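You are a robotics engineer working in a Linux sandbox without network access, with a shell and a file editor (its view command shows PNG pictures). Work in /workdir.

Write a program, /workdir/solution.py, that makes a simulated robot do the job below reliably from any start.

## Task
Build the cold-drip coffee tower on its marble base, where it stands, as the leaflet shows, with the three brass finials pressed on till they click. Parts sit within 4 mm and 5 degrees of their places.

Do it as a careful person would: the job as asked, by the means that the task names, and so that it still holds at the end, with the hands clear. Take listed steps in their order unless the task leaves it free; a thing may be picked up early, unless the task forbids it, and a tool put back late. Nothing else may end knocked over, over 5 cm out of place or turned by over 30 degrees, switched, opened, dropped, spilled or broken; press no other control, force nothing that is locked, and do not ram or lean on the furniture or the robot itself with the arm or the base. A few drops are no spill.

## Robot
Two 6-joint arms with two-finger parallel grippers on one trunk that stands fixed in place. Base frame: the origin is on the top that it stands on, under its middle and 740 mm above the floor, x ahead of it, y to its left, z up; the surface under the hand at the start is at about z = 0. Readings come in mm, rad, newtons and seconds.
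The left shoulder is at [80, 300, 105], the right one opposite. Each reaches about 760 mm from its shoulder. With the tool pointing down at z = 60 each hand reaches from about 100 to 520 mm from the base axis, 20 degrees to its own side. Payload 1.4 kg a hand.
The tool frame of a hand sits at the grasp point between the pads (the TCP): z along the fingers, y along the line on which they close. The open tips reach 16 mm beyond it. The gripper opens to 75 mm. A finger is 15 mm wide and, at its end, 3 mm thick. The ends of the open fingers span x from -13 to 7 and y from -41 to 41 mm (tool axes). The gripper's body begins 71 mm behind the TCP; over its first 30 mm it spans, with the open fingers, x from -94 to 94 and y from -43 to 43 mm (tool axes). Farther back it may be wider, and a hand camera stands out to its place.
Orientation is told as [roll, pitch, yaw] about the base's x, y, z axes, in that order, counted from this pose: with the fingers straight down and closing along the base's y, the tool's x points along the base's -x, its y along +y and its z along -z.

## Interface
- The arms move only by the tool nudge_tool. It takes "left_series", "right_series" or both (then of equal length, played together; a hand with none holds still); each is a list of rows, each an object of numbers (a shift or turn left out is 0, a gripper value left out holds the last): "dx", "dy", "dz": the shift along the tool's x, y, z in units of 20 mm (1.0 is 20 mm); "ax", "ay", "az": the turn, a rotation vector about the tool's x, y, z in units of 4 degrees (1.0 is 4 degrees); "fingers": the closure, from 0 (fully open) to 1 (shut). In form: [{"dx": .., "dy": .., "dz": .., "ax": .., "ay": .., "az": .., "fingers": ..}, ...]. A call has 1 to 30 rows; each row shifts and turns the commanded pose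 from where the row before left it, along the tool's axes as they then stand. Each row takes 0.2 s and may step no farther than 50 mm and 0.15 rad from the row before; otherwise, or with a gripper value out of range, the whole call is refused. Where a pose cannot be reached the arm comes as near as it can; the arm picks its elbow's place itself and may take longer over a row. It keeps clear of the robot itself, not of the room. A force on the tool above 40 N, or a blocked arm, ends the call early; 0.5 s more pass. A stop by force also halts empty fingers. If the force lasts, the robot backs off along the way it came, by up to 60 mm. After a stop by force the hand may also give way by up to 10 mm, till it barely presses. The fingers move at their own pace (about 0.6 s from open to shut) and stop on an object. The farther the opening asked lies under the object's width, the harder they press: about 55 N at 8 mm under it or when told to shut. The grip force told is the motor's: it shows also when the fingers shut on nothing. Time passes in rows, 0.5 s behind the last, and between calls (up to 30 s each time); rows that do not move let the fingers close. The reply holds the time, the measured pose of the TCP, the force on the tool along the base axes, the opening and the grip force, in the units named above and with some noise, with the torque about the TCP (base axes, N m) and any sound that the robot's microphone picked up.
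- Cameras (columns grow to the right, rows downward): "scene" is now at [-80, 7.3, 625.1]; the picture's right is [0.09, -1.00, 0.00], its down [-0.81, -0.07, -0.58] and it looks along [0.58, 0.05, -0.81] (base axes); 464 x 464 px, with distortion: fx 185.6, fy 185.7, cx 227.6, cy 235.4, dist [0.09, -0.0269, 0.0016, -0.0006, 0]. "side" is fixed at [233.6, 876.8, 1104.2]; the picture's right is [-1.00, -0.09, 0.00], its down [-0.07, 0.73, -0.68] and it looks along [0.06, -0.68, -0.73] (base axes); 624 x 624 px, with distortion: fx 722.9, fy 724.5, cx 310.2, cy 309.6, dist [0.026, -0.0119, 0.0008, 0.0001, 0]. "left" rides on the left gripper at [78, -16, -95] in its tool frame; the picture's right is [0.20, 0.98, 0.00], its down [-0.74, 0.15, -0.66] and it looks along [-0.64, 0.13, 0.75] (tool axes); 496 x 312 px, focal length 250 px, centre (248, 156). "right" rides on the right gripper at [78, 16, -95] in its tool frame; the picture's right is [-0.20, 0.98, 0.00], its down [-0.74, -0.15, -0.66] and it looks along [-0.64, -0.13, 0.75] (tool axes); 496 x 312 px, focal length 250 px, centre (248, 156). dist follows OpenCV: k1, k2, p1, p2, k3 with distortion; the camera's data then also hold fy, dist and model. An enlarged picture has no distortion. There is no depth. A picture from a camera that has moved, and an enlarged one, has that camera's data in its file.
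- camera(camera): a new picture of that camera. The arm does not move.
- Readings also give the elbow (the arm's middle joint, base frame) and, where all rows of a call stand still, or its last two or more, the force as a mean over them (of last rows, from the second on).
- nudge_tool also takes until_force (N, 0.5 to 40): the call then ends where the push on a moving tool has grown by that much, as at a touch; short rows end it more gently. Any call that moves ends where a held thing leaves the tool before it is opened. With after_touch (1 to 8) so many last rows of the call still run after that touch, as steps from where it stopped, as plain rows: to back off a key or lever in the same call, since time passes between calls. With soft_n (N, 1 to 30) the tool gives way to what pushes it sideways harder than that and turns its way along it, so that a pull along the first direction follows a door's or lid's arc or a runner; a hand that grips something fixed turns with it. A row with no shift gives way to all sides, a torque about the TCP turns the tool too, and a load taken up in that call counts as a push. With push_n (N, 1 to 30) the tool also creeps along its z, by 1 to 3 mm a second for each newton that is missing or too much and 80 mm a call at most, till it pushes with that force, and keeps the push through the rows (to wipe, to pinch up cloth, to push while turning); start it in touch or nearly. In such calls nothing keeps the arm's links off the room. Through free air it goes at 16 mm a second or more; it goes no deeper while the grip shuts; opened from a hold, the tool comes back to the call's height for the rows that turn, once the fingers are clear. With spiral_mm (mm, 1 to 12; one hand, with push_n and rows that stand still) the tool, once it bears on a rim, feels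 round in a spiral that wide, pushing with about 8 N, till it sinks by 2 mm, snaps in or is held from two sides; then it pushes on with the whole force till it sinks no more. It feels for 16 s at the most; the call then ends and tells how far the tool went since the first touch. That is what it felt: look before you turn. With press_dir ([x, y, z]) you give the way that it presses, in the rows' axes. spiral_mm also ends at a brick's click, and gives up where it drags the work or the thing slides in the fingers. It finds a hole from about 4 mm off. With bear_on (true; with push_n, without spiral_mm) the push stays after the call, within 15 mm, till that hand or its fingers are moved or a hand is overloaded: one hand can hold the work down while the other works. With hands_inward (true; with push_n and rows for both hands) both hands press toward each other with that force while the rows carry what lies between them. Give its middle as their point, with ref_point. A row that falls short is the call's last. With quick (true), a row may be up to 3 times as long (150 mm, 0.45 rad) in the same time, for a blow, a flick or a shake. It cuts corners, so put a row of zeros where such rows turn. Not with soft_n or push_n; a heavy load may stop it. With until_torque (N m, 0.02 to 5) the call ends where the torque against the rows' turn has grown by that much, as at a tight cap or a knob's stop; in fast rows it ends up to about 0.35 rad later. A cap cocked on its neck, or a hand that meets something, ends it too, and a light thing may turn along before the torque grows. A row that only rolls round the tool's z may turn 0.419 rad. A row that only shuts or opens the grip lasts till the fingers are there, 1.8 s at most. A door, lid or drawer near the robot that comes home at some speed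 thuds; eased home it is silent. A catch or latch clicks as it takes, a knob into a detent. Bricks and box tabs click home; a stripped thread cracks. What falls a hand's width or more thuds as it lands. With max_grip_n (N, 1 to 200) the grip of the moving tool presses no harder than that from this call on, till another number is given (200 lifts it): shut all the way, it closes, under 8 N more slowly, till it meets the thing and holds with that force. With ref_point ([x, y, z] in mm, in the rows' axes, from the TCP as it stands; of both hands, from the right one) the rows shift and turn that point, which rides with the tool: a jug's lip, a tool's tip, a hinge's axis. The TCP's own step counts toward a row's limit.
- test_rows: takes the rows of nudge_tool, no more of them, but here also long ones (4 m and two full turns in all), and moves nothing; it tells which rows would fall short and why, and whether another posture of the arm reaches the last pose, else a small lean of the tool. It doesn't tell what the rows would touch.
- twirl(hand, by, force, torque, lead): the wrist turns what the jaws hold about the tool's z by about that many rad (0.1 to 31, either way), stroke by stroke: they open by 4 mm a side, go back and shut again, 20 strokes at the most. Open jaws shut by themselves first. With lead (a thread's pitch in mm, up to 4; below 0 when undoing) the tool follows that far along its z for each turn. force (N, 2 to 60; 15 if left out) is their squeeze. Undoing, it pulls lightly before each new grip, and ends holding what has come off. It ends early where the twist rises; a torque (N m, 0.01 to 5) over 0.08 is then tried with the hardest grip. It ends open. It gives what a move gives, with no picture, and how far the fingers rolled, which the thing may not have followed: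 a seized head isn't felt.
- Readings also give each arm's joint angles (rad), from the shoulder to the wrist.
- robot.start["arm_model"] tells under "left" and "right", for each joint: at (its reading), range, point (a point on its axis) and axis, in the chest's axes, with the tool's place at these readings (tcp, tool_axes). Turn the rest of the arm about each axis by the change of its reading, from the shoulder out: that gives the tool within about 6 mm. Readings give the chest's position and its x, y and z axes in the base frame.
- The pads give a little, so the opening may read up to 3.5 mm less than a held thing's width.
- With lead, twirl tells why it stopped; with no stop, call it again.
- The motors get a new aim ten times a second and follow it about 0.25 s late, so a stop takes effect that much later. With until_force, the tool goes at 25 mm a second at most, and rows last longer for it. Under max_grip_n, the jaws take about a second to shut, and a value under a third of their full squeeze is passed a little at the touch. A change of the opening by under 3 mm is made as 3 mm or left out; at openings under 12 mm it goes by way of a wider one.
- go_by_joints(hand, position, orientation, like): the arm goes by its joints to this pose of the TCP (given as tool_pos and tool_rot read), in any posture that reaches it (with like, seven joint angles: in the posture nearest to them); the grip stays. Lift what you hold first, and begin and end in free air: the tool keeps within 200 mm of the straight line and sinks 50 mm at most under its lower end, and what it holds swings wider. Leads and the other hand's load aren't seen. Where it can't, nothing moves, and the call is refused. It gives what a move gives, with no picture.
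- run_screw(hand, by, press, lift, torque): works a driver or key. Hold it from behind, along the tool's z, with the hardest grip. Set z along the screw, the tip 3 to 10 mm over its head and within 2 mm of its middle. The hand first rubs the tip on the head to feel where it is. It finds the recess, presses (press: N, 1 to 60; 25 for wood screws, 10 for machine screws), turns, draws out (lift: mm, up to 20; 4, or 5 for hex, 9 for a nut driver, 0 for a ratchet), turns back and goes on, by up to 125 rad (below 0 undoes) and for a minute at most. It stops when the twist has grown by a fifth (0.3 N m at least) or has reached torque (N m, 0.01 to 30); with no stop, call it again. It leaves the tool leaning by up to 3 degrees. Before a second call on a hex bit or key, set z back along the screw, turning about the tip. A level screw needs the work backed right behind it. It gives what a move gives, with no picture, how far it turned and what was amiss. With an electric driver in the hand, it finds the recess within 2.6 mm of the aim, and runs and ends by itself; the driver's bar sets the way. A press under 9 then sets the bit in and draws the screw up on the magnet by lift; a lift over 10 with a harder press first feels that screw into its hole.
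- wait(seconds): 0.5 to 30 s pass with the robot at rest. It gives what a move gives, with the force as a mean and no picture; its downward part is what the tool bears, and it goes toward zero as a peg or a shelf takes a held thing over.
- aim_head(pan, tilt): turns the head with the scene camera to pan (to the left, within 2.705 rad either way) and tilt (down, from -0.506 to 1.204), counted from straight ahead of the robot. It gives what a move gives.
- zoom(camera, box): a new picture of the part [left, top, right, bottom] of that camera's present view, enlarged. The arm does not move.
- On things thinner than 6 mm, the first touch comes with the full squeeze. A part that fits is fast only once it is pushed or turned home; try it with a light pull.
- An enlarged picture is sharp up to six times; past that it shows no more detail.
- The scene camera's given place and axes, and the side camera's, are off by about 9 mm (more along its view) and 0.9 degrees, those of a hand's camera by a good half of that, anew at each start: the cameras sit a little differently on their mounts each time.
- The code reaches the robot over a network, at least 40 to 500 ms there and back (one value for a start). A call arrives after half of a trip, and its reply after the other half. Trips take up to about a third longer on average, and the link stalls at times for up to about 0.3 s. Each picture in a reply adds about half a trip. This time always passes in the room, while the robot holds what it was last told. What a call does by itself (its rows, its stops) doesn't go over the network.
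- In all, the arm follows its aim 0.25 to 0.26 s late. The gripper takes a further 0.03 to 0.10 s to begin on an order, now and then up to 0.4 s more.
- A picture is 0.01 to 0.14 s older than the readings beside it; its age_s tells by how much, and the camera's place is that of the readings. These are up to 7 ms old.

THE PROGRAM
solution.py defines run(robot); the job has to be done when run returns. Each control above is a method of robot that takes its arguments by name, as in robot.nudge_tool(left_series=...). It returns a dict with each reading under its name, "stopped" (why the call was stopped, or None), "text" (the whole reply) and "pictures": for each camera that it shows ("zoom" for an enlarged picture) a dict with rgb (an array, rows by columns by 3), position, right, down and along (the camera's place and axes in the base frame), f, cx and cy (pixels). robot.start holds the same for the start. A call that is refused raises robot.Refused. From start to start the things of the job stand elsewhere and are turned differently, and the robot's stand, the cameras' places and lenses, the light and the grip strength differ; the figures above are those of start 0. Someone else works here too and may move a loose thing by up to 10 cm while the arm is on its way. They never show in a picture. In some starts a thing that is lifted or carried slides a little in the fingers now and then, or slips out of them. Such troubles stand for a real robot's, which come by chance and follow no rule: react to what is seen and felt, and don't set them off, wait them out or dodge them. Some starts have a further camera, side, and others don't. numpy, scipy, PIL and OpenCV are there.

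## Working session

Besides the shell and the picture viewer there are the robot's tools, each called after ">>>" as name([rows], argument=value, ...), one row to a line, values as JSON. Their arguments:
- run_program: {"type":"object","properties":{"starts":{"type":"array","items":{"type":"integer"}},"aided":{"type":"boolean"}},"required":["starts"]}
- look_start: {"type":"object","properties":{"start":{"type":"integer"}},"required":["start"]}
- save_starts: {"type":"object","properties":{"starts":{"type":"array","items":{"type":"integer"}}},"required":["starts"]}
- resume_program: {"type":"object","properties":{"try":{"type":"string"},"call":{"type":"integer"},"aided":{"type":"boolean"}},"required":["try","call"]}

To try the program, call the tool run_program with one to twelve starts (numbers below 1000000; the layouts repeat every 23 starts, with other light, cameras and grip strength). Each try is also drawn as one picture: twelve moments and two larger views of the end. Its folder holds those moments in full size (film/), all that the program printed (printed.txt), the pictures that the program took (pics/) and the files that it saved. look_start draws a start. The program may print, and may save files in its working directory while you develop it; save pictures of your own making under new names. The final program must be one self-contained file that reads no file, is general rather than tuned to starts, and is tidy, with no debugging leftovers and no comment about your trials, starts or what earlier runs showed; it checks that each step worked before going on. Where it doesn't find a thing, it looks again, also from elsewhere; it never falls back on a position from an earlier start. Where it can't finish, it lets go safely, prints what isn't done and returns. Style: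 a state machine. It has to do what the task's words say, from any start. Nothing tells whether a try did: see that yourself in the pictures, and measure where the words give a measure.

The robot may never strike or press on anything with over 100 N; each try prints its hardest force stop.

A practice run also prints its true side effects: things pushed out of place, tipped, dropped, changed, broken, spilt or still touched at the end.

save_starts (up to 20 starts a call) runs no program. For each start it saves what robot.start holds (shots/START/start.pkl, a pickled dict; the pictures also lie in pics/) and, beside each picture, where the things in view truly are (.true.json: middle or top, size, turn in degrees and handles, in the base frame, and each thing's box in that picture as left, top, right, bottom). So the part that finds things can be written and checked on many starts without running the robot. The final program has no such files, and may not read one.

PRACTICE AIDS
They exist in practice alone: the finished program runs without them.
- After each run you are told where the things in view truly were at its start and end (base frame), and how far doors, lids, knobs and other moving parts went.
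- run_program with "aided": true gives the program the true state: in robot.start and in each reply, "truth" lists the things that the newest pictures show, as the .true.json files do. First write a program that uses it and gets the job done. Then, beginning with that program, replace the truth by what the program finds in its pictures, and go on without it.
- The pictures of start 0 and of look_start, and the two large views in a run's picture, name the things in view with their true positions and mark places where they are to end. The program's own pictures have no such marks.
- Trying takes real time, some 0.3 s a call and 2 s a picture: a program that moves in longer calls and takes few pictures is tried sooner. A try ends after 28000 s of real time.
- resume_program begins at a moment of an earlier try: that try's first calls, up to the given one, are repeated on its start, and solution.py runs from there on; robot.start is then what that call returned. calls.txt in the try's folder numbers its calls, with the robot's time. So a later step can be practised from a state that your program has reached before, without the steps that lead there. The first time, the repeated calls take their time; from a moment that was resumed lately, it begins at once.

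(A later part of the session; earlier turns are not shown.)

```bash
cd /workdir && cat src/b_shapes.py
```

```text
# ------------------------------------------------------------------------------------------------------ shapes

class Lathe:
    """A solid of revolution. Its profile (radius, height) runs from the foot outward, up and back in.

    marks are corners of the profile that show as a line though they are blunt, faint ones show no line;
    a clear solid hides nothing.
    """

    def __init__(self, profile, at=(0, 0), marks=(), faint=(), clear=False):
        self.profile = p = np.array(profile, float)
        self.at, self.marks, self.faint, self.clear = np.array([*at, 0.0]), marks, faint, clear
        steps = np.diff(p, axis=0)
        self.length = norm(steps)
        self.normal = n = steps[:, ::-1] * [1, -1] / self.length[:, None]
        mitre = (n[:-1] + n[1:]) / np.maximum(1 + np.sum(n[:-1] * n[1:], 1), 0.5)[:, None]
        self.core = p - 0.25 * np.vstack([n[:1], mitre, n[-1:]])
        self.core[p[:, 0] == 0, 0] = 0
        self.centre = self.at + UP * (p[:, 1].min() + p[:, 1].max()) / 2
        self.reach = math.hypot(p[:, 0].max(), np.ptp(p[:, 1]) / 2)

    def edges(self, eye, pitch):
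        """Points on the lines that show from the eye, pitch rad apart; rows hold a point and its tangent."""
        gap = pitch * max(norm(eye - self.centre), 60)
        rows = [self.flanks(eye - self.at, i, gap) for i in range(len(self.length))]
        rows += [self.circle(eye - self.at, i, gap) for i in range(1, len(self.length))]
        return np.vstack(rows) + np.r_[self.at, 0, 0, 0]

    def flanks(self, eye, i, gap):
        (r0, z0), (r1, z1), (outward, upward) = self.profile[i], self.profile[i + 1], self.normal[i]
        count = round(self.length[i] / gap)
        grazing = (outward * r0 + upward * (z0 - eye[2])) / (outward * norm(eye[:2]) + 1e-9)
        if outward < 0.05 or abs(grazing) >= 1 or not count:
            return np.zeros((0, 6))
        side, s = grid([1, -1], (np.arange(count) + 0.5) / count)
        a = math.atan2(eye[1], eye[0]) + side * math.acos(grazing)
        radial = np.c_[np.cos(a), np.sin(a), 0 * a]
        run = (r1 - r0) * radial + (z1 - z0) * UP
        return np.c_[r0 * radial + z0 * UP + s[:, None] * run, unit(run)]

    def circle(self, eye, i, gap):
        (r, z), before, after = self.profile[i], self.normal[i - 1], self.normal[i]
        if r == 0 or i in self.faint:
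            return np.zeros((0, 6))
        count = max(8, int(2 * math.pi * r / gap))
        a = (np.arange(count) + 0.5) * 2 * math.pi / count
        facing = [n[0] * (norm(eye[:2]) * np.cos(a) - r) + n[1] * (eye[2] - z) > 0 for n in (before, after)]
        convex = before[0] * after[1] - before[1] * after[0] > 1e-3
        sharp = before @ after < 0.55 or i in self.marks
        shows = (facing[0] != facing[1]) & convex | (facing[0] & facing[1] | self.clear) & sharp
        a = a[shows] + math.atan2(eye[1], eye[0])
        return np.c_[r * np.cos(a), r * np.sin(a), 0 * a + z, -np.sin(a), np.cos(a), 0 * a]

    def hides(self, eye, points):
        """Which of the points lie behind the solid."""
        rays, centre = points - eye, self.centre - eye
        nearest = np.clip(rays @ centre / np.sum(rays * rays, 1), 0, 1)
        hidden = norm(rays * nearest[:, None] - centre) < self.reach
        if self.clear or not hidden.any():
            return np.zeros(len(points), bool)
        (ex, ey, ez), (dx, dy, dz) = eye - self.at, rays[hidden].T[:, :, None]
        (r0, z0), (widen, rise) = self.core[:-1].T, np.diff(self.core, axis=0).T
        with np.errstate(invalid='ignore', divide='ignore'):
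            r, dr = r0 + widen / rise * (ez - z0), widen / rise * dz
            a, b, c = dx * dx + dy * dy - dr * dr, ex * dx + ey * dy - r * dr, ex * ex + ey * ey - r * r
            t = (np.multiply.outer([1, -1], np.sqrt(b * b - a * c)) - b) / a
            cone = ((t > 0) & (t < 1) & (np.abs((ez + t * dz - z0) / rise - 0.5) <= 0.5)).any(0)
            t = (z0 + rise / 2 - ez) / dz
            disc = (t > 0) & (t < 1) & (np.abs((np.hypot(ex + t * dx, ey + t * dy) - r0) / widen - 0.5) <= 0.5)
        hidden[hidden] = np.where(np.abs(rise) < 0.3, disc, cone).any(1)
        return hidden


class Wire:
    """A chain of straight edges."""

    def __init__(self, corners):
        self.corners = np.array(corners, float)

    def edges(self, eye, pitch):
        rows = []
        for a, b in zip(self.corners[:-1], self.corners[1:]):
            count = max(1, int(norm(b - a) / (pitch * norm((a + b) / 2 - eye))))
            s = (np.arange(count) + 0.5) / count
            rows.append(np.c_[a + s[:, None] * (b - a), np.tile(unit(b - a), (count, 1))])
        return np.vstack(rows)

    @staticmethod
    def hides(eye, points):
        return np.zeros(len(points), bool)


class Slab(Wire):
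    """A rectangular plate whose top lies at z = 0."""

    def __init__(self, near, far, half_width, thickness):
        super().__init__([(x, y * half_width, 0) for x, y in ((near, 1), (near, -1), (far, -1), (far, 1), (near, 1))])
        self.thickness = thickness

    def edges(self, eye, pitch):
        top = super().edges(eye, pitch)
        faces_eye = np.sum(np.cross(top[:, 3:], UP) * (eye - top[:, :3]), 1) > 0
        return np.vstack([top, top[faces_eye] - [0, 0, self.thickness, 0, 0, 0]])


class Placed:
    """A shape at a pose."""

    def __init__(self, shape, T):
        self.shape, self.pose, self.inverse = shape, T, inverse(T)

    def edges(self, eye, pitch):
        rows = self.shape.edges(apply(self.inverse, eye[None])[0], pitch)
        return np.c_[apply(self.pose, rows[:, :3]), rows[:, 3:] @ self.inverse[:3, :3]]

    def hides(self, eye, points):
        return self.shape.hides(apply(self.inverse, eye[None])[0], apply(self.inverse, points))


@dataclass(eq=False)
class Kind:
    """A kind of thing, in its own frame: z runs up its axis from the foot.

    shape is what the cameras see; tubes (inner radius, outer radius, bottom, top, x, y) are the room that it takes;
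    coat (material, radius, bottom, top) is a cylinder that shows its colour; spins are its distinct turns about z.
    """
    name: str
    shape: list
    tubes: list = ()
    coat: tuple = None
    spins: tuple = (0,)

    def __post_init__(self):
        self.tubes = np.array([(*tube, 0, 0)[:6] for tube in self.tubes], float).reshape(-1, 6)
        self.height = self.tubes[:, 3].max(initial=0)
        self.radius = self.tubes[:, 1].max(initial=0)

    def edges(self, eye, pitch):
        return np.vstack([piece.edges(eye, pitch) for piece in self.shape])

    def hides(self, eye, points):
        return np.any([piece.hides(eye, points) for piece in self.shape], 0)

    def spheres(self):
        """Spheres (x, y, z, radius) that trace the thing's outside."""
        rows = []
        for inner, outer, bottom, top, x, y in self.tubes:
            size = min(outer, (top - bottom) / 2, 10)
            for ring in np.arange(outer - size, inner - size, -22).clip(0):
                count = 1 + int(2 * math.pi * ring / 17)
                a, z = grid(np.arange(count) * 2 * math.pi / count,
                            np.linspace(bottom + size, top - size, 1 + math.ceil((top - bottom - 2 * size) / 16)))
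                rows.append(np.c_[x + ring * np.cos(a), y + ring * np.sin(a), z, 0 * z + size])
        return np.vstack(rows)

    def coat_points(self):
        _, radius, bottom, top = self.coat
        a = np.arange(13) * 2 * math.pi * 5 / 13
        return np.c_[radius * np.cos(a), radius * np.sin(a), np.linspace(bottom, top, 13)]

    def foot_height(self, tilt):
        """How high its foot is over the floor when it is tilted by so much."""
        corners = np.vstack([self.tubes[:, [1, 2]], self.tubes[:, [1, 3]]])
        return (np.stack([np.sin(tilt), -np.cos(tilt)], -1) @ corners.T).max(-1)

    def resting(self, tilt, heading):
        """Its poses at these tilts toward these headings, with its middle over the origin and touching z = 0."""
        R = turn(2, heading) @ turn(1, tilt)
        return pose(-self.height / 2 * R[..., 2] * [1, 1, 0] + self.foot_height(tilt)[..., None] * UP, R)

    def reversals(self, T):
        """If it lies at this pose, the pose that looks much the same: end for end, its widest stretch in place."""
        _, _, bottom, top, _, _ = self.tubes[np.argmax(self.tubes[:, 1])]
        return [T @ pose((bottom + top) * UP, DOWNWARD)] if abs(T[2, 2]) < 0.3 else []

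    def stances(self, headings):
        """The poses in which it stays standing or, toward so many headings, lying."""
        if len(self.spins) > 1:
            return self.resting(np.zeros(len(self.spins)), np.array(self.spins))
        tilts = np.arange(181) * DEG
        middle = np.pad(self.foot_height(tilts) + np.cos(tilts) * self.height / 2, 1, 'reflect')
        steady = tilts[(middle[1:-1] < middle[:-2]) & (middle[1:-1] < middle[2:])]
        tilt, heading = grid(steady, np.arange(headings) * 2 * math.pi / headings)
        distinct = (np.sin(tilt) > 0.1) | (heading == 0)
        return self.resting(tilt[distinct], heading[distinct])


PINS = [(62 * math.cos(a), 62 * math.sin(a)) for a in (0, 120 * DEG, 240 * DEG)]
MAT_TOP = 8
BASE_TOP = 20
SHELF_TOP = 10
PIN_LENGTH = 21
STEP = 32


def post(name, shoulder, wood):
    top = shoulder + PIN_LENGTH
    profile = [(0, 0), (8.4, 0), (9.1, 0.7), (9.1, 14), (9.3, 14.2), (9.3, shoulder), (4.75, shoulder),
               (4.75, top - 1.2), (3.55, top), (0, top)]
    return Kind(name, [Lathe(profile, marks=(3,), faint=(4,))], [(0, 9.3, 0, shoulder), (0, 4.75, shoulder, top)],
                (wood, 0, 18, shoulder - 4))


def vessel(name, top, glass):
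    profile = [(0, 0), (2.8, 0), (3.6, 8.7), (21.6, 21.3), (21.6, STEP), (28, STEP), (28, top), (25, top),
               (25, STEP + 3), (0, STEP + 3)]
    return Kind(name, [Lathe(profile, faint=(2, 8))], [(25, 28, STEP, top), (0, 21.3, 19, STEP + 3), (0, 6, 0, 19)],
                (glass, 17, 45, top - 8))


THIRD_TURN = tuple(np.arange(-56, 60, 8) * DEG)
HOLDERS = [(78, 255), (78, -160)]
HOLDER_TOP = 37
STANDS = [(-70, 272), (-70, -272)]
BASE = Kind('marble base',
            [Lathe([(0, 0), (85, 0), (85, 18), (83, 20), (0, 20)], marks=(2,)),
             Lathe([(36.5, 20), (41.5, 20), (41.5, 22.5), (36.5, 22.5), (36.5, 20.01)])]
            + [Lathe([(0, 20), (4.75, 20), (4.75, 29.8), (3.55, 31), (0, 31)], at=pin) for pin in PINS],
            [(0, 85, 0, 20)] + [(0, 4.75, 20, 31, *pin) for pin in PINS], spins=THIRD_TURN)
BARE_BASE = Kind('marble base', BASE.shape[:2], BASE.tubes[:1], ('white', 55, 19, 21), THIRD_TURN)
MAT = Kind('mat',
           [Slab(-146, 124, 372, MAT_TOP)]
           + [Lathe([(22.5, 0), (27, 0), (27, HOLDER_TOP), (22.5, HOLDER_TOP), (22.5, 0.01)], at=at) for at in HOLDERS],
           [(22.5, 27, 0, HOLDER_TOP, *at) for at in HOLDERS] + [(30, 55, 0, 12, *at) for at in STANDS])
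CARAFE = Kind('carafe',
              [Lathe([(0, 0), (35.6, 0), (35.6, 50), (24.3, 70), (24.3, 92), (22, 92), (22, 89)], clear=True),
               Lathe([(24.3, 72), (26.3, 72), (26.3, 85.8), (24.3, 85.8), (24.3, 72.01)])],
              [(0, 36, 0, 54), (0, 31, 54, 64), (0, 26.3, 64, 92)], ('cork', 25, 78, 80))
LONG_POST = post('long post', 120, 'oak')
SHORT_POST = post('short post', 105, 'walnut')
SHELF = Kind('shelf',
             [Lathe([(22, 0), (76, 0), (76, 10), (22, 10), (22, 0.01)])]
             + [Lathe([(6.4, 10), (5.4, 10), (5.4, 9)], at=pin, clear=True) for pin in PINS],
             [(22, 76, 0, 10)], ('walnut', 66, 6, 8), THIRD_TURN)
SHELF_HOLES = Kind('small holes', SHELF.shape[1:])
CUP = vessel('brew cup', 90, 'amber')
TANK = vessel('water tank', 109, 'blue')
FILTER = Kind('filter disc',
              [Lathe([(0, 0), (23.5, 0), (23.5, 3.3), (2.4, 3.3), (2.4, 30.5), (7, 30.5), (7, 44), (4.3, 47),
                      (0, 47)])],
              [(0, 23.5, 0, 4), (0, 2.4, 4, 31), (0, 7, 31, 47)], ('white', 16, 2, 3))
SCREEN = Kind('drip screen',
              [Lathe([(0, 0), (21.5, 0), (23.3, 1), (23.3, 5.2), (29.5, 5.2), (29.5, 8), (15, 8), (15, 21.3),
                      (14, 22.3), (10.8, 22.3), (10.8, 8), (0, 8)], faint=(10,))],
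              [(0, 23.5, 0, 5), (0, 29.5, 5, 8), (0, 15, 8, 22)], ('steel', 17, 7, 12))
LID = Kind('lid',
           [Lathe([(0, 0), (21.8, 0), (24, 1.8), (24, 7), (29.5, 7), (29.5, 12), (28, 13.5), (5.8, 13.5), (5.8, 17),
                   (9.8, 20), (9.8, 31), (8, 33), (0, 33)], marks=(1, 5, 6, 9, 10, 11))],
           [(0, 24, 0, 7), (0, 29.5, 7, 13.5), (0, 9.8, 13.5, 33)], ('walnut', 20, 9, 13))
FINIAL = Kind('finial',
              [Lathe([(0, 11), (5.25, 11), (5.25, 0), (8.7, 0), (9.5, 0.8), (9.5, 11.5), (11.05, 15.5), (10.7, 21.5),
                      (7.4, 25.3), (0, 26.5)], marks=(4, 5), faint=(1,))],
              [(0, 9.5, 0, 12), (0, 11, 12, 22), (0, 7.5, 22, 26.5)], ('brass', 4, 5, 21))
```

```bash
cd /workdir && sed -n 183,420p runs/027_start121/log.txt | grep -v "steer\|aim \|push " | cut -c1-170 | sed -n 1,190p
```

```text
   offset [-0.2 -0.6  0.3] [-0.3  0.4  0. ] F [ 0.73 -0.38  0.39] doubt 0.42
[CHOOSE] t=371 cpu=182 call=167
long post 3 left cost 0.9 slant 60 from [357. 141.  79.] [ 0.01 -0.    1.  ] rest False
[REACH] t=371 cpu=187 call=167
   v051 l lock 0.75 marble:0.78 long:0.83 long:0.78 short:0.87 brew:0.83 shelf:0.84 water:0.82 short:0.87 shelf:0.84
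[GRASP] t=388 cpu=190 call=171
   v052 l lock 0.76 long:0.84
   gap 17.6 for 18.6
   v053 l lock 0.74 long:0.75
   in hand [ 2.4  0.2 -2. ] [-0.   0.4  0.4] gap 17.6
[CARRY] t=402 cpu=191 call=181
   WIDE long post 0.53 0.64 [-15.4   8.5   7. ] [ 2.7  5.9 -0.4] 
   v054 l lock 0.71 marble:0.66 long:0.64
   v055 r lock 0.79 marble:0.74 long:0.68
   offset [-34.5  -6.7  27. ] [ 0.2  8.5 -1.9] F [-3.07 -0.99 -0.23] doubt 0.42
[SEAT] t=416 cpu=193 call=187
   v056 l lock 0.74 long:0.43 marble:0.79
   v057 r lock 0.75 marble:0.68 long:0.39
   offset [-11.5 -19.7  24. ] [-2.7 -0.1 -2.3] F [-3.27 -1.73  0.54] doubt 0.70
   v058 l lock 0.64 marble:0.46 long:0.45
   v059 r lock 0.76 marble:0.67 long:0.40
   offset [-2.  -5.9 -1.4] [ 0.3 -0.6  0.3] F [-1.23 -2.22  0.78] doubt 1.10
   v060 r lock 0.74 marble:0.63 long:0.39
   offset [-2.4 -5.4 -1.9] [ 0.3 -0.5  0.2] F [-1.19 -2.09  0.7 ] doubt 1.86
   v061 r lock 0.71 marble:0.62 long:0.46
   offset [-2.1 -4.6 -2.4] [ 0.4 -0.5  0.3] F [-1.12 -1.66  0.63] doubt 2.39
SETBACK long post 3 the part is not in its place
[RECOVER] t=483 cpu=204 call=213
   v062 l lock 0.69 long:0.44
[CARRY] t=490 cpu=204 call=217
   v063 l lock 0.67 long:0.43 marble:0.79
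   v064 r lock 0.74 marble:0.75 long:0.59
   offset [ 0.9  1.8 25.6] [ 0.3 -0.   0. ] F [-0.48  0.46 -0.68] doubt 3.40
   v065 r lock 0.72 marble:0.77 long:0.39
   offset [ 0.9  1.8 25.8] [ 0.3 -0.   0. ] F [-0.11  0.46 -1.  ] doubt 3.40
   v066 r lock 0.77 marble:0.76 long:0.40
   offset [ 1.   1.4 25.9] [ 0.2 -0.1 -0. ] F [-0.14  0.57 -0.6 ] doubt 3.40
[SEAT] t=524 cpu=210 call=230
   v067 l lock 0.66 long:0.45 marble:0.53
   v068 r lock 0.78 marble:0.77 long:0.40
   offset [ 1.1 -0.4 17.7] [-0.  -0.2  0.1] F [ 0.21  0.14 -0.09] doubt 3.40
   v069 l lock 0.61 marble:0.38 long:0.44
   v070 r lock 0.81 marble:0.76 long:0.46
   offset [ 0.7 -0.8 -2.8] [-0.3 -0.2  0. ] F [ 0.21 -0.14  0.22] doubt 3.50
   v071 r lock 0.71 marble:0.63 long:0.70
   offset [  3.6   8.6 -17.3] [-19.8   1.1   0. ] F [0.37 0.07 0.28] doubt 3.25
   v072 r lock 0.76 marble:0.74 long:0.44
   offset [  3.5   8.6 -17.4] [-19.8   1.1   0. ] F [-0.08 -0.28  0.28] doubt 3.58
SETBACK long post 3 the part is not in its place
[RECOVER] t=560 cpu=219 call=248
   v073 l lock 0.7 long:0.47
[CARRY] t=566 cpu=220 call=252
   v074 l lock 0.74 long:0.24
   v075 r lock 0.72 marble:0.63 long:0.54
   offset [ 2.  -0.1 26. ] [-0.1 -0.4  0.5] F [ 0.04 -0.52  0.01] doubt 4.85
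   v076 r lock 0.75 marble:0.74 long:0.50
   offset [ 1.9 -0.3 25.8] [-0.1 -0.5  0.5] F [-0.2  -0.22 -0.39] doubt 4.86
   WIDE long post 0.45 0.73 [-16.7 -17.1  15.7] [ -2.6 -16.1   2. ] 
   v077 r lock 0.73 marble:0.77 long:0.73
   offset [-14.9 -17.3  41.3] [ -2.8 -16.6   2.5] F [ 0.11 -0.15 -0.29] doubt 3.00
[SEAT] t=596 cpu=225 call=265
   v078 l lock 0.71 long:0.33 marble:0.35
   v079 r lock 0.72 marble:0.75 long:0.42
   offset [-0.2 -0.7 17.4] [-0.2  0.1 -0.2] F [-0.5   0.59 -0.58] doubt 3.25
   v080 l lock 0.68 marble:0.48 long:0.33
   WIDE long post 0.52 0.72 [ 6.9  7.  21.3] [15.6 -5.8 -0.9] 
   v081 r lock 0.72 marble:0.75 long:0.72
   offset [ 7.9  6.1 22. ] [15.6 -6.1 -0.9] F [-0.02 -0.33  1.07] doubt 4.21
   v082 r lock 0.74 marble:0.66 long:0.42
   offset [ 8.1  5.9 21.5] [15.5 -6.2 -0.8] F [0.32 0.01 1.1 ] doubt 4.47
   v083 r lock 0.75 marble:0.66 long:0.46
   offset [ 8.1  6.  21.2] [15.5 -6.2 -0.8] F [ 0.04 -0.13  0.84] doubt 4.71
SETBACK long post 3 the part is not in its place
[RECOVER] t=632 cpu=235 call=285
   v084 l lock 0.68 long:0.35
[CARRY] t=638 cpu=251 call=289
   v085 l lock 0.58 mat:0.45 long:0.40
[SEAT] t=669 cpu=254 call=294
   v086 l lock 0.57 mat:0.38 long:0.37
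   v087 r lock 0.73 mat:0.82
   offset [ 2.8 -6.4 21.9] [-1.7 -0.9 -0.4] F [ 0.86 -0.3   1.86] doubt 5.14
   v088 l lock 0.42 mat:0.18 long:0.25
   v089 r lock 0.71 mat:0.83
   offset [-5.8  9.2 -6.5] [2.3 1.6 0.2] F [-0.23  0.34  0.9 ] doubt 5.52
   v090 r lock 0.85 mat:0.85 long:0.20
   offset [-5.9  9.2 -6.8] [2.3 1.6 0.2] F [-0.35  0.07  0.84] doubt 5.72
   v091 r lock None long:0.22
   offset [-5.8  9.1 -7.4] [2.3 1.6 0.2] F [0.02 0.57 0.45] doubt 5.91
SETBACK long post 3 the part is not in its place
[RECOVER] t=726 cpu=262 call=319
   v092 l lock 0.34 long:0.32
[CARRY] t=731 cpu=263 call=323
   v093 l lock 0.27 mat:0.07 long:0.27
[SEAT] t=742 cpu=264 call=327
   v094 l lock 0.37 mat:0.15 long:0.27
   v095 r lock 0.71 mat:0.82
   offset [-0.1 -0.2  5.8] [ 0.  -0.2  0. ] F [-0.03  0.1  -0.37] doubt 6.21
   v096 l lock 0.38 mat:0.12 long:0.31
   v097 r lock 0.71 mat:0.83
   offset [ 0.2  1.  -2.5] [-0.  -0.1  0.1] F [-0.07 -0.25  0.79] doubt 6.43
SETBACK long post 3 what is to bear the part is not as it was
[RECOVER] t=755 cpu=268 call=339
   v098 l lock 0.3 long:0.37
[CARRY] t=762 cpu=269 call=343
   v099 l lock 0.3 mat:0.12 long:0.41
[SEAT] t=766 cpu=270 call=346
   v100 l lock 0.34 mat:0.12 long:0.39
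   v101 r lock 0.72 mat:0.83
   offset [0.2 0.1 7.7] [-0.1 -0.2  0. ] F [ 0.05  0.29 -0.32] doubt 6.82
SETBACK long post 3 what is to bear the part is not as it was
[RECOVER] t=772 cpu=272 call=351
   v102 l lock 0.33 long:0.35
[CARRY] t=778 cpu=289 call=355
   v103 l lock 0.33 mat:0.11 long:0.39
[SEAT] t=798 cpu=290 call=358
   v104 l lock 0.34 mat:0.12 long:0.30
   v105 r lock 0.73 mat:0.83
   offset [-0.6  1.2  5.7] [ 0.2 -0.2 -0.1] F [-0.06  0.52 -0.66] doubt 7.27
SETBACK long post 3 what is to bear the part is not as it was
[RECOVER] t=803 cpu=292 call=363
   v106 l lock 0.33 long:0.48
[CARRY] t=810 cpu=293 call=367
   v107 l lock 0.32 mat:0.13 long:0.40
[SEAT] t=814 cpu=295 call=370
   v108 l lock 0.36 mat:0.11 long:0.53
   v109 r lock 0.72 mat:0.82
   offset [ 1.1 -0.3  7.7] [-0.1 -0.2  0.1] F [-0.26 -0.07 -0.29] doubt 7.72
SETBACK long post 3 what is to bear the part is not as it was
[RECOVER] t=819 cpu=296 call=375
   v110 l lock 0.34 long:0.33
[CARRY] t=826 cpu=298 call=379
   v111 l lock 0.33 mat:0.13 long:0.37
[SEAT] t=830 cpu=299 call=382
   v112 l lock 0.37 mat:0.13 long:0.42
   v113 r lock 0.73 mat:0.83
   offset [ 0.4 -0.3  6.5] [-0.1 -0.3  0.1] F [-0.45  0.29 -0.09] doubt 8.13
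SETBACK long post 3 what is to bear the part is not as it was
[RECOVER] t=834 cpu=301 call=387
   v114 l lock 0.33 long:0.40
[CARRY] t=841 cpu=317 call=391
   v115 l lock 0.35 mat:0.10 long:0.38
[SEAT] t=860 cpu=318 call=394
   v116 l lock 0.37 mat:0.11 long:0.55
   v117 r lock 0.74 mat:0.83
   offset [0.6 1.2 5.8] [0.1 0.1 0. ] F [-0.37  0.56 -0.42] doubt 8.47
SETBACK long post 3 what is to bear the part is not as it was
[RECOVER] t=865 cpu=320 call=399
   v118 l lock 0.36 long:0.31
[CARRY] t=872 cpu=336 call=403
   v119 l lock 0.34 mat:0.11 long:0.33
[SEAT] t=891 cpu=338 call=406
   v120 l lock 0.37 mat:0.15 long:0.36
   v121 r lock 0.73 mat:0.82
   offset [0.2 0.6 6.7] [-0.  -0.1 -0. ] F [-0.03  0.64 -0.51] doubt 8.85
   v122 l lock 0.42 mat:0.15 long:0.35
   v123 r lock 0.74 mat:0.83
   offset [ 1.2 -1.3  1. ] [-0.2 -0.2  0. ] F [ 0.18 -0.01  0.38] doubt 8.99
   v124 r lock None long:0.14
   offset [ 1.2 -1.3  0.7] [-0.2 -0.2  0. ] F [-0.22 -0.22  0.47] doubt 9.11
   v125 r lock 0.78 mat:0.82
   offset [ 1.3 -1.4  0.3] [-0.2 -0.2  0. ] F [-0.04  0.16  0.71] doubt 9.24
[RELEASE] t=927 cpu=346 call=424
[CHECK] t=933 cpu=346 call=427
   v126 l lock 0.59 mat:0.76 long:0.27
   v127 r lock 0.73 mat:0.82 long:0.13
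   offset [ 0.   0.  -0.3] [-2.  -0.3 -0. ] F [ 0.12 -0.92 -0.15] doubt 1.50
[CHOOSE] t=934 cpu=348 call=430
[WITHDRAW] t=934 cpu=348 call=430
```

```bash
cd /workdir && cat t33.py | head -40; cat lib.py | head -40; cat /tmp/edit1.py | head -20; cat src/gs_search.py
```

```text
exec(open('t23.py').read().split("if __name__")[0])
KINDS={k.name:k for k in (BASE,MAT,CARAFE,LONG_POST,SHORT_POST,SHELF,CUP,TANK,FILTER,SCREEN,LID,FINIAL)}
def vload(f):
    d=pickle.load(open(f,'rb')); w=World(d['readings'])
    for a,(q,e,o) in zip(w.arms,d['arms']): a.q,a.errors,a.opening=q,e,o
    w.flags={}
    for name,T,held,meas in d['things']:
        b=Body(KINDS[name],T,None); w.things.append(b); w.flags[b]=(held,meas)
    arm=[a for a in w.arms if a.side==d['side']][0]
    v=View(arm,w.other(arm),d['readings'],dict(d['pic'],rgb=cv2.imdecode(d['png'],1))); v.pose=d['pose']
    return w,v
HOLES=Kind('holes',SHELF.shape[1:])
def curve(w,v,t,blur=1):
    spins=np.arange(-60,60,2)
    sight=[(v,w.hidden_test(v))]
    return spins,np.array([Search.edge_match(sight,HOLES,t.pose@pose(R=turn(2,s*DEG)),np.zeros((1,3)),blur)[0] for s in spins])
if __name__=='__main__':
  for run in sys.argv[1:]:
    state=None;step=''
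    for l in open('runs/018_start%s/log.txt'%run):
        if l[0]=='[': state=l.split(']')[0][1:]
        if ' cost ' in l: step=l[:11]
        if l.startswith('   v') and 'shelf' in step and state in('REACH','GRASP','CARRY','SEAT'):
            w,v=vload('runs/018_start%s/%s.pkl'%(run,l.split()[0]))
            sh=[t for t in w.things if t.kind is SHELF]
            t=min(sh,key=lambda t:min(norm(t.middle-a.tool()[:3,3]) for a in w.arms)-1000*w.flags[t][0])
            t0=time.process_time(); s,c=curve(w,v,t); b=np.argmax(c)
            print(run,step,state,l.split()[0],v.arm.side[0],'best',s[b],'%.1f'%c[b],'at0 %.1f'%c[29:32].max(),'second %.1f'%c[np.abs((s-s[b]+60)%120-60)>7].max(),'cpu %.1f'%(time.process_time()-t0))
import glob,pickle,time,json,sys,os
exec(compile(''.join(open(f).read() for f in sorted(glob.glob('/workdir/src/*.py'))),'/workdir/_all.py','exec'))
open('/workdir/_all.py','w').write(''.join(open(f).read() for f in sorted(glob.glob('/workdir/src/*.py'))))
DBG={'calls':0}; VERBOSE=[False]
def dbg(*a):
    if VERBOSE[0]: print(*a)
def dbg_view(*a): pass
def dbg_views(*a): pass
from mont import montage
np.set_printoptions(suppress=True,linewidth=170,precision=2)
def draw(world,view,things=None,scale=2,flip=True):
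    rgb=view.picture['rgb']
    im=cv2.resize((255*(rgb[:,:,::-1]/255)**0.7).astype(np.uint8),None,fx=scale,fy=scale,interpolation=cv2.INTER_CUBIC)
    for t in (world.things if things is None else things):
        o=Outline(view,t.kind,t.pose,world.hidden_test(view,[t]))
        for p in (o.pixels+0.5)*scale-0.5: cv2.circle(im,(int(p[0]*16),int(p[1]*16)),12,(0,255,0),-1,cv2.LINE_AA,4)
    return im[::-1,::-1].copy() if flip else im
import re
def sub(f,a,b,n=1):
    s=open('src/'+f).read(); assert s.count(a)>=1,(f,a); assert n==0 or s.count(a)==n,(f,a,s.count(a)); open('src/'+f,'w').write(s.replace(a,b))
# shapes
sub('b_shapes.py',"CUP = vessel(","SHELF_HOLES = Kind('small holes', SHELF.shape[1:])\nCUP = vessel(")
# arm: sag as a twist
sub('c_arm.py','''    def bends(self, q, errors):''','''    def displaced(self, q, x):
        """The joint angles, within their ranges, that twist the tool by x from its pose at q."""
        T = twist(self.nominal(np.clip(q, JOINT_LOW, JOINT_HIGH)), x)
        return np.clip(unchain(inverse(self.foot) @ T), JOINT_LOW + 0.004, JOINT_HIGH - 0.004)

    def learn_sag(self, q, share):
        """Adds to the sag, a twist of the tool, a share of how far the arm has stayed off these joint angles."""
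        self.sag = np.clip(self.sag + share * between(self.nominal(self.q), self.nominal(q)), *SAG_RANGE)

    def bends(self, q, errors):''')
sub('c_arm.py',"FULL_OPENING = 75\n","SAG_RANGE = np.array([(-6, -6, -4, -2.5, -2.5, -2), (6, 6, 16, 2.5, 2.5, 2)]) * np.repeat([1, DEG], 3)\nFULL_OPENING = 75\n")
sub('h_hands.py',"MOST_SAG = np.array([1.5, 2, 2, 4, 4, 3]) * DEG\n","")
sub('h_hands.py','''        lead = arm.sag + FRICTION_LAG * np.tanh(onward / (0.15 * DEG)) + push * arm.lead_per_newton(way[-1])
        share = np.minimum(np.arange(1, len(way) + 1) / min(len(way), 4), 1)[:, None]
# --------------------------------------------------------------------------------------------------- searching

# Mean and spread of log(red / green), log(green / blue) and log(green), taking the mat for a neutral grey.
MATERIALS = {name: np.array(colour, np.float32) for name, colour in {
    'table': [(0.234, 0.295, -0.075), (0.05, 0.06, 0.2)],
    'mat': [(0.01, 0.015, 0.02), (0.03, 0.035, 0.15)],
    'black': [(0, 0, -1.2), (0.09, 0.09, 0.35)],
    'white': [(0.01, 0, 0.45), (0.03, 0.04, 0.15)],
    'steel': [(0, 0.01, -0.3), (0.03, 0.04, 0.2)],
    'oak': [(0.28, 0.45, -0.5), (0.04, 0.06, 0.16)],
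    'cork': [(0.34, 0.42, -0.53), (0.06, 0.09, 0.2)],
    'walnut': [(0.28, 0.21, -0.85), (0.06, 0.08, 0.3)],
    'brass': [(0.25, 0.9, -0.15), (0.09, 0.28, 0.42)],
    'amber': [(0.45, 0.73, -0.45), (0.06, 0.18, 0.14)],
    'blue': [(-0.32, -0.25, -0.33), (0.07, 0.06, 0.18)]}.items()}
BACKGROUND = ('table', 'mat', 'black')
VOXEL = 6
SEARCH_LOW, SEARCH_HIGH = np.array([70, -570, 0]), np.array([700, 570, 170])
LEAN = 14 * DEG
COARSE_SHIFTS = np.transpose(grid(np.linspace(-9, 9, 9), np.linspace(-9, 9, 9), [-3, 0, 3, 6]))


def log_colours(view):
    red, green, blue = np.moveaxis(np.log(cv2.pyrDown(view.picture['rgb']) + np.float32(4)), -1, 0)
    return np.stack([red - green, green - blue, green], -1)


def colour_cast(views):
    """By how much a camera's colours are off, judged by the wooden top that fills much of its views."""
    colours = np.vstack([log_colours(view).reshape(-1, 3) for view in views])
    return np.median(colours[np.abs(colours[:, :2].sum(1) - 0.575) < 0.225], 0) - MATERIALS['table'][0]


def likelihood(colours, material):
    mean, deviation = MATERIALS[material]
    return np.exp(-0.5 * np.sum(np.square((colours - mean) / deviation), -1)) / deviation.prod()


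def holder_tops(world, kind):
    """The poses in which a thing of this kind can lie on the holders: it has to be wide and flat."""
    return [world.mat.pose @ pose((*at, HOLDER_TOP)) for at in HOLDERS if kind in (LID, SCREEN)]


class Search:
    """Finds things in a set of views: their colour tells where they may be, and their edges decide."""
    LEAST, SURE = 11.5, 19

    def __init__(self, world, views):
        self.world, self.views = world, views
        self.colours = [log_colours(view) - view.arm.colour_cast for view in views]
        self.in_sight = [self.uncovered(view) for view in views]
        self.floors = self.floor_points()
        top = np.maximum(SEARCH_HIGH, (self.floors[:, 2].max() + 60) * UP)
        self.shape = tuple(((top - SEARCH_LOW) // VOXEL).astype(int))

    @staticmethod
    def uncovered(view):
        """Where no arm is in the way, for the pixels of log_colours."""
        rows, columns = grid(np.arange(1.5, view.size[1], 4), np.arange(1.5, view.size[0], 4))
        points = view.eye + 300 * view.rays(np.c_[columns, rows])
        covered = view.own_arm.hides(view.eye, points, own=True) | view.other_arm.hides(view.eye, points, own=False)
        return ~covered.reshape(view.size[::-1] // 4).repeat(2, 0).repeat(2, 1)

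    def floor_points(self):
        """Where a thing may rest: on the table, on the mat and on the tops of wide, level things."""
        x, y = grid(*(np.arange(low, high, VOXEL) for low, high in zip(SEARCH_LOW[:2], SEARCH_HIGH)))
        points = np.c_[x, y, 0 * x]
        if not self.world.mat:
            return points + MAT_TOP * UP
        local = apply(inverse(self.world.mat.pose), points)[:, None, :2]
        on_mat, *others = ((local > ROOM[1:, 0, :2]) & (local < ROOM[1:, 1, :2])).all(2).T
        floors = [(points + MAT_TOP * on_mat[:, None] * UP)[~np.any(others, 0)]]
        for thing in self.world.things:
            for _, outer, _, top, *at in thing.kind.tubes[thing.kind.tubes[:, 1] > 50]:
                centre = apply(thing.pose, np.array([[*at, top]]))[0]
                floors.append(points[norm(points[:, :2] - centre[:2]) < outer] + centre * UP)
        return np.vstack(floors)

    def unexplained(self, view):
        """A weight for the pixels of log_colours that is low on the known things."""
        weight = np.ones(view.size[::-1] // 2, np.float32)
        circle = turn(2, np.arange(16) * math.pi / 8)[..., 0]
        for thing in self.world.things:
            for _, outer, bottom, top, x, y in thing.kind.tubes:
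                rims = np.vstack([(outer + 3) * circle + [x, y, z] for z in (bottom, top)])
                pixels, depth = view.project(apply(thing.pose, rims))
                if depth.min() > 30:
                    cv2.fillConvexPoly(weight, cv2.convexHull(np.int32(pixels / 2 + 0.5)), 0.06)
        return weight

    def volume(self, material):
        """For each voxel, how much more the views show the material there than round about it."""
        totals = np.zeros(self.shape + (2,), np.float32)
        for view, colours, in_sight in zip(self.views, self.colours, self.in_sight):
            own, weight = likelihood(colours, material), in_sight * self.unexplained(view)
            others = sum(likelihood(colours, other) for other in BACKGROUND) + 2
            layers = np.dstack([weight * own / (own + others), weight])
            lens = np.c_[view.focal * LEVEL[:, :2] / 2, np.r_[view.centre / 2, 1]] @ view.pose[:3, :3].T
            (x, y, z), corner = VOXEL * lens.T, lens @ (SEARCH_LOW - view.eye)
            found = [cv2.warpPerspective(layers, np.c_[y, x, corner + level * z], self.shape[1::-1],
                                         flags=cv2.INTER_LINEAR | cv2.WARP_INVERSE_MAP)
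                     for level in range(self.shape[2])]
            depth = sum(np.float32(k * step[2]) for k, step in zip(np.indices(self.shape, sparse=True), (x, y, z)))
            depth = np.maximum(depth + np.float32(corner[2]), 1e-3)
            totals += np.stack(found, 2) * np.minimum(np.minimum(depth / 80, 350 / depth), 1)[..., None] ** 2
        shares = totals[..., 0] / (totals[..., 1] + 0.7)
        return shares - 0.8 * cv2.blur(shares, (17, 17))

    def cells(self, points):
        """The flat index into a volume for each of these offsets from its corner."""
        return np.rint(points / VOXEL).astype(int) @ [self.shape[1] * self.shape[2], self.shape[2], 1]

    @staticmethod
    def stances(kind):
        """The poses, over the origin, in which a thing of this kind may rest or lean."""
        leaning = kind.resting(np.full(8, LEAN), np.arange(8) * math.pi / 4)
        return kind.stances(24) if len(kind.spins) > 1 else np.vstack([leaning, kind.stances(24)])

    def free(self, kind, T):
        """Whether a thing at this pose would keep out of the known things."""
        spheres = kind.spheres()
        return all((tube_distances(apply(T, spheres[:, :3]), tube_rows(thing.pose, thing.kind.tubes)).min(1)
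                    > 0.2 * spheres[:, 3] - 3).all() for thing in self.world.things)

    def suspects(self, kind, count):
        """Yields for up to count spots, the likeliest first, the poses in which the thing may be there."""
        floors, cells = self.floors, self.cells(self.floors - SEARCH_LOW)
        stances, volume = self.stances(kind), self.volume(kind.coat[0])
        coats = self.cells(apply(stances, kind.coat_points()))
        matches = np.array([volume.take(coat[:, None] + cells, mode='clip').mean(0) for coat in coats])
        favour = np.where(stances[:, 2, 2, None] > 0.999, 1.4, 1)
        for _ in range(8 * count):
            stance, place = np.unravel_index(np.argmax(matches * favour), matches.shape)
            best, distances = matches[stance, place], norm((floors - floors[place]) * [1, 1, 6])
            if best < 0.08 or not count:
                return
            near = np.flatnonzero(distances < 10 + kind.height / 5)
            places = near[np.argmax(matches[:, near], 1)]
            shares = matches[np.arange(len(stances)), places] / best
            poses = [shifted(stances[i], floors[places[i]]) for i in np.argsort(-shares) if shares[i] > 0.7]
            poses = [T for T in poses if self.free(kind, T)]
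            matches[np.ix_(shares > 0.7, distances < 10 + kind.radius / 2)] = 0
            if poses:
                count -= 1
                self.best = best  #dbg
                yield poses

    def sights(self, kind, T, count):
        """The views that show most of a thing at this pose, each with its test for hidden points."""
        sights = [(view, self.world.hidden_test(view)) for view in self.views]
        sizes = [len(Outline(view, kind, T, hidden, 8)) for view, hidden in sights]
        return [sights[i] for i in np.argsort(sizes)[::-1][:count] if sizes[i] >= max(sizes) / 3 and sizes[i] > 4]

    def refine(self, sights, kind, T):
        """Fits the thing near one pose. Returns the score of the fit and its pose."""
        covariance, first = spread(3, 7 * DEG), Outline(sights[0][0], kind, T, sights[0][1])
        start = first.search(covariance / 4) if len(sights) == 1 and len(first) else np.zeros(6)
        fit = fit_edges(sights, kind, T, covariance, start)
        if not fit or not self.free(kind, T := twist(T, fit.step)):
            return 0, T
        return np.mean([edge_match([sight], kind, T, FINE_SHIFTS, 0.3).max() for sight in sights]), T

    def trial(self, kind, poses):
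        """Fits the thing at one spot. Returns the score of the best fit and its pose."""
        sights = self.sights(kind, poses[0], 4)
        if len(sights) < min(2, len(self.views)):
            return 0, poses[0]
        matches = np.array([edge_match(sights, kind, T, COARSE_SHIFTS, 2.2) for T in poses])
        results = [self.refine(sights, kind, shifted(poses[i], COARSE_SHIFTS[np.argmax(matches[i])]))
                   for i in np.argsort(-matches.max(1))[:5]]
        results += [self.refine(sights, kind, T) for T in kind.reversals(max(results, key=itemgetter(0))[1])]
        self.results = [round(r[0]) for r in results]  #dbg
        return max(results, key=itemgetter(0))

    def find(self, kind, count):
        """Adds up to count things of this kind to the world and returns them."""
        found, doubtful = [], []

        def accept(score, T):
            if len(found) < count and score > self.LEAST and self.free(kind, T):
                found.append(self.world.add(kind, T, spread(3, 4 * DEG), anchor=self.world.base))
                found[-1].sure = score > self.SURE and kind is not FINIAL

        for top in holder_tops(self.world, kind):
            score, T = self.trial(kind, [top])
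            dbg('   holder', kind.name, score)  #dbg
            if score > self.SURE:
                accept(score, T)
        for poses in self.suspects(kind, count + 3 if len(found) < count else 0):
            score, T = self.trial(kind, poses)
            dbg('   trial', kind.name, getattr(self, 'results', None), 'colour %.2f' % self.best, T is not None and (along(T, kind.height / 2).round(), T[:3, 2]))  #dbg
            if score > self.SURE:
                accept(score, T)
            else:
                doubtful.append((score, T))
            if len(found) == count:
                break
        for score, T in sorted(doubtful, key=itemgetter(0), reverse=True):
            accept(score, T)
        return found
```

```bash
cd /workdir && cat src/g_paths.py
```

```text
# --------------------------------------------------------------------------------------------- keeping clear

FAR = 60
WAY_MARGINS = (18, 18, 18, 18, 18, 16, 14, 12, 10, 9)
SELF_MARGIN = 4
DEAD_ZONE = 98
JOINT_LEVERS = np.array([500, 450, 400, 250, 220, 130])
LIFTING = np.array([0, -2.2, 0.6, 0, 0, 0]) / 1000
# Boxes (least and greatest x, y, z) as seen from the mat: table, mat, wall, leaflet and the two bins.
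ROOM = np.array([[(-2000, -2000, -500), (2000, 2000, -MAT_TOP)],
                 [(-146, -372, -50), (124, 372, 0)],
                 [(275, -2000, -50), (2000, 2000, 2000)],
                 [(35, -900, -50), (300, -388, 330)],
                 [(-600, -1000, -50), (50, -595, 140)],
                 [(-600, 680, -50), (50, 1100, 140)]], float)
# Boxes in the base frame: where parts may stand until they are found, and the room until the mat is.
PARTS_ANYWHERE = np.array([(200, -2000, -500), (2000, 2000, 155)], float)
ROOM_ANYWHERE = np.array([[(610, -2000, 0), (2000, 2000, 2000)], [(420, -2000, 0), (2000, -300, 330)]], float)
CAMERA_POLE = np.array([[0, 60, 0, 700, -10, 0]], float)
REST = unchain(pose((250, 0, 270), turn(1, -33 * DEG) @ DOWNWARD))


def travel(a, b):
    """Roughly how far the hand moves between two sets of joint angles."""
    return norm((a - b) * JOINT_LEVERS)


def tube_rows(T, tubes):
    """Rows of centre, axis, middle radius, half wall, half height and rounding."""
    inner, outer, bottom, top, x, y = tubes.T
    middle = np.where(inner > 0, (inner + outer) / 2, 0)
    return np.c_[apply(T, np.c_[x, y, (bottom + top) / 2]), np.tile(T[:3, 2], (len(x), 1)),
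                 middle, outer - middle, (top - bottom) / 2, 0 * x]


def tube_distances(points, rows):
    offsets = [points[:, k, None] - rows[:, k] for k in range(3)]
    height = sum(offset * rows[:, 3 + k] for k, offset in enumerate(offsets))
    radius = np.sqrt(np.maximum(sum(offset * offset for offset in offsets) - height * height, 0))
    a, b = np.abs(radius - rows[:, 6]) - rows[:, 7], np.abs(height) - rows[:, 8]
    return np.hypot(np.maximum(a, 0), np.maximum(b, 0)) + np.minimum(np.maximum(a, b), 0) - rows[:, 9]


class Obstacles:
    """All that one arm has to keep clear of.

    moved gives things other poses than their own, or None to leave them out; parked has the other arm at its rest;
    wary counts in the places where things that have not been found may be.
    """

    def __init__(self, world, arm, moved=None, parked=False, wary=True):
        self.arm = arm
        poses = {thing: thing.pose for thing in world.things if thing.holder is not arm} | (moved or {})
        rows = [tube_rows(T, thing.kind.tubes) for thing, T in poses.items() if T is not None]
        other = world.other(arm)
        q, hand = REST if parked else other.q, other.hand_spheres(other.opening)[::2]
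        centres, radii = other.link_spheres(q)
        centres, radii = np.vstack([centres, apply(other.tool(q), hand[:, :3])]), np.r_[radii, hand[:, 3] + 10]
        rows += [tube_rows(pose(), CAMERA_POLE), np.c_[centres, np.zeros((len(radii), 6)), radii]]
        self.rows = np.vstack(rows).astype(np.float32)
        self.rooms = [(inverse(world.mat.pose), ROOM) if world.mat else (pose(), ROOM_ANYWHERE)]
        self.rooms += [(inverse(other.frames(q)[0]), ARM_FOOT[None])]
        self.rooms += [(pose(), box[None]) for box in world.uncharted if wary]

    def distance(self, points):
        """From points (... x n x 3) to the nearest obstacle; exact up to FAR."""
        shape, points = points.shape[:-1], points.reshape(-1, 3)
        result = np.full(len(points), 2.0 * FAR, np.float32)
        for site, boxes in self.rooms:
            local = apply(site, points).astype(np.float32)
            low, high = local.min(0, initial=np.inf), local.max(0, initial=-np.inf)
            for box in boxes.astype(np.float32):
                if (np.maximum(box[0] - high, low - box[1]) < 2 * FAR).all():
                    result = np.minimum(result, box_distances(local, box))
        for start in range(0, len(points), 1000):
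            some = points[start:start + 1000].astype(np.float32)
            near = tube_distances(some.mean(0)[None], self.rows)[0] < norm(some - some.mean(0)).max() + FAR
            nearest = tube_distances(some, self.rows[near]).min(1, initial=2 * FAR)
            result[start:start + 1000] = np.minimum(result[start:start + 1000], nearest)
        return result.reshape(shape)

    def clearance(self, q, opening, load=None):
        """The gap that the arm keeps at each row of joint angles; load holds spheres in the tool's frame."""
        return np.min(self.gaps(q, opening, load), 0)

    def gaps(self, q, opening, load=None):
        """The same for the fingers and for all the rest; the wrist also has to keep off the arm's axis."""
        spheres = self.arm.hand_spheres(opening)
        spheres = spheres if load is None else np.vstack([spheres, load])
        points = apply(self.arm.tool(q), spheres[:, :3])
        centres, radii = self.arm.link_spheres(q)
        gaps = self.distance(np.concatenate([points, centres], 1)) - np.r_[spheres[:, 3], radii]
        gaps[:, :len(spheres)] = np.minimum(gaps[:, :len(spheres)], self.arm.own_gaps(q, spheres) - SELF_MARGIN)
        fingers, rest = np.split(gaps, [2 * len(FINGER_SPHERES)], 1)
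        off_axis = norm(chain(q)[3][:, :2, 3]) - DEAD_ZONE
        return fingers.min(1, initial=FAR), np.c_[rest, off_axis].min(1, initial=FAR)


def line(a, b):
    """Joint angles from a to b, some 8 mm apart."""
    return np.linspace(a, b, 2 + int(travel(a, b) / 8))


def shortest_way(nodes, is_free):
    """The legs of the shortest way from the first of these postures to the second over the others, or None."""
    costs, tested = travel(nodes[:, None], nodes) + 40, set()
    while (before := dijkstra(costs, indices=1, return_predecessors=True)[1])[0] >= 0:
        way = [0]
        while way[-1] != 1:
            way.append(before[way[-1]])
        legs = {(i, j): line(nodes[i], nodes[j]) for i, j in zip(way, way[1:])}
        for (i, j), leg in legs.items():
            if (i, j) not in tested and not is_free(leg).all():
                costs[i, j] = costs[j, i] = 0
                break
            tested.add((i, j))
        else:
            return list(legs.values())
    return None


def route(clearance, start, goal):
    """Joint angles of a free way from start to goal, or None.

    The way keeps a margin off all things, less near an end that has less room. It leads over random postures
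    between the ends and the drawn-in arm; for as long as none is free, others are drawn and the margin shrinks.
    """
    nodes = ends = np.array([start, goal])
    room, hubs = clearance(ends), np.vstack([ends, np.c_[ends[:, 0], [REST[1:]] * 2]])
    for margin in WAY_MARGINS:
        def is_free(q):
            near_ends = room - 0.15 * np.abs(room) - 0.5 + 0.12 * travel(q[:, None], ends)
            return clearance(q) >= np.minimum(near_ends.min(1), margin)

        if legs := shortest_way(nodes, is_free):
            return np.vstack([leg[1:] for leg in legs])
        a, b = CHANCE.choice(ends, 120), CHANCE.choice(hubs, 120)
        scatter = CHANCE.choice([25, 60, 120], (120, 1)) * (CHANCE.standard_normal((120, 6)) / JOINT_LEVERS + LIFTING)
        drawn = np.clip(a + CHANCE.random((120, 1)) ** 2 * (b - a) + scatter, JOINT_LOW + 0.06, JOINT_HIGH - 0.06)
        nodes = np.vstack([hubs, drawn[(slack(drawn) > 0.03) & is_free(drawn)][:20]])
    return None


def viewpoint(world, arm, target, size, distance, elevation, unlike=(), moved=None):
    """Joint angles from which the arm's camera sees a ball of this size well, or None.

    The view is to be near the given distance and elevation and from another side than the points in unlike.
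    The ball shows clear of the fingers, and off to one side only where that is much better.
    """
    far, high, around, roll, aside = grid(distance * np.array([0.75, 1, 1.3, 1.7]), np.arange(5, 80, 10) * DEG,
                                          np.arange(0, 360, 15) * DEG, np.arange(-90, 91, 30) * DEG, [0, -0.4, 0.4])
    R = turn(2, around) @ turn(1, high + math.pi / 2) @ turn(2, roll + math.pi / 2)
    eyes = target - far[:, None] * R[..., 2]
    q = arm.joints(pose(eyes, R @ turn(1, aside) @ turn(0, -0.3 - 0.25 * np.abs(aside))) @ inverse(arm.camera.local))
    costs = (1.5 * np.abs(np.log(far / distance)) + 1.2 * np.abs(high - elevation) + 2.5 * np.abs(aside)
             + travel(q, arm.q) / 1500)
    for point in unlike:
        costs += 2 * np.maximum(0.9 - angle_between(eyes - target, point - target), 0)
    able = np.flatnonzero(slack(q) >= 0.06)
    able = able[np.argsort(costs[able])]
    obstacles, screens = Obstacles(world, arm), Obstacles(world, arm, moved, wary=False)
    least, best = np.inf, None
    for first in range(0, len(able), 150):
        some = able[first:first + 150]
        if costs[some[0]] > least:
            break
        room = obstacles.clearance(q[some], FULL_OPENING)
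        aims = target + 0.35 * size * R[some, None, :, 0] * np.linspace(-1, 1, 5)[:, None]
        rays = unit(eyes[some, None] - aims)[:, :, None] * np.arange(0.6 * size + 8, 240, 11)[:, None]
        blocked = screens.distance(aims[:, :, None] + rays).min(2) < 1
        totals = np.where(room > 22, costs[some] + np.maximum(40 - room, 0) / 30 + 2.5 * blocked.mean(1), np.inf)
        if totals.min() < least:
            least, best = totals.min(), q[some[np.argmin(totals)]]
    return best
```

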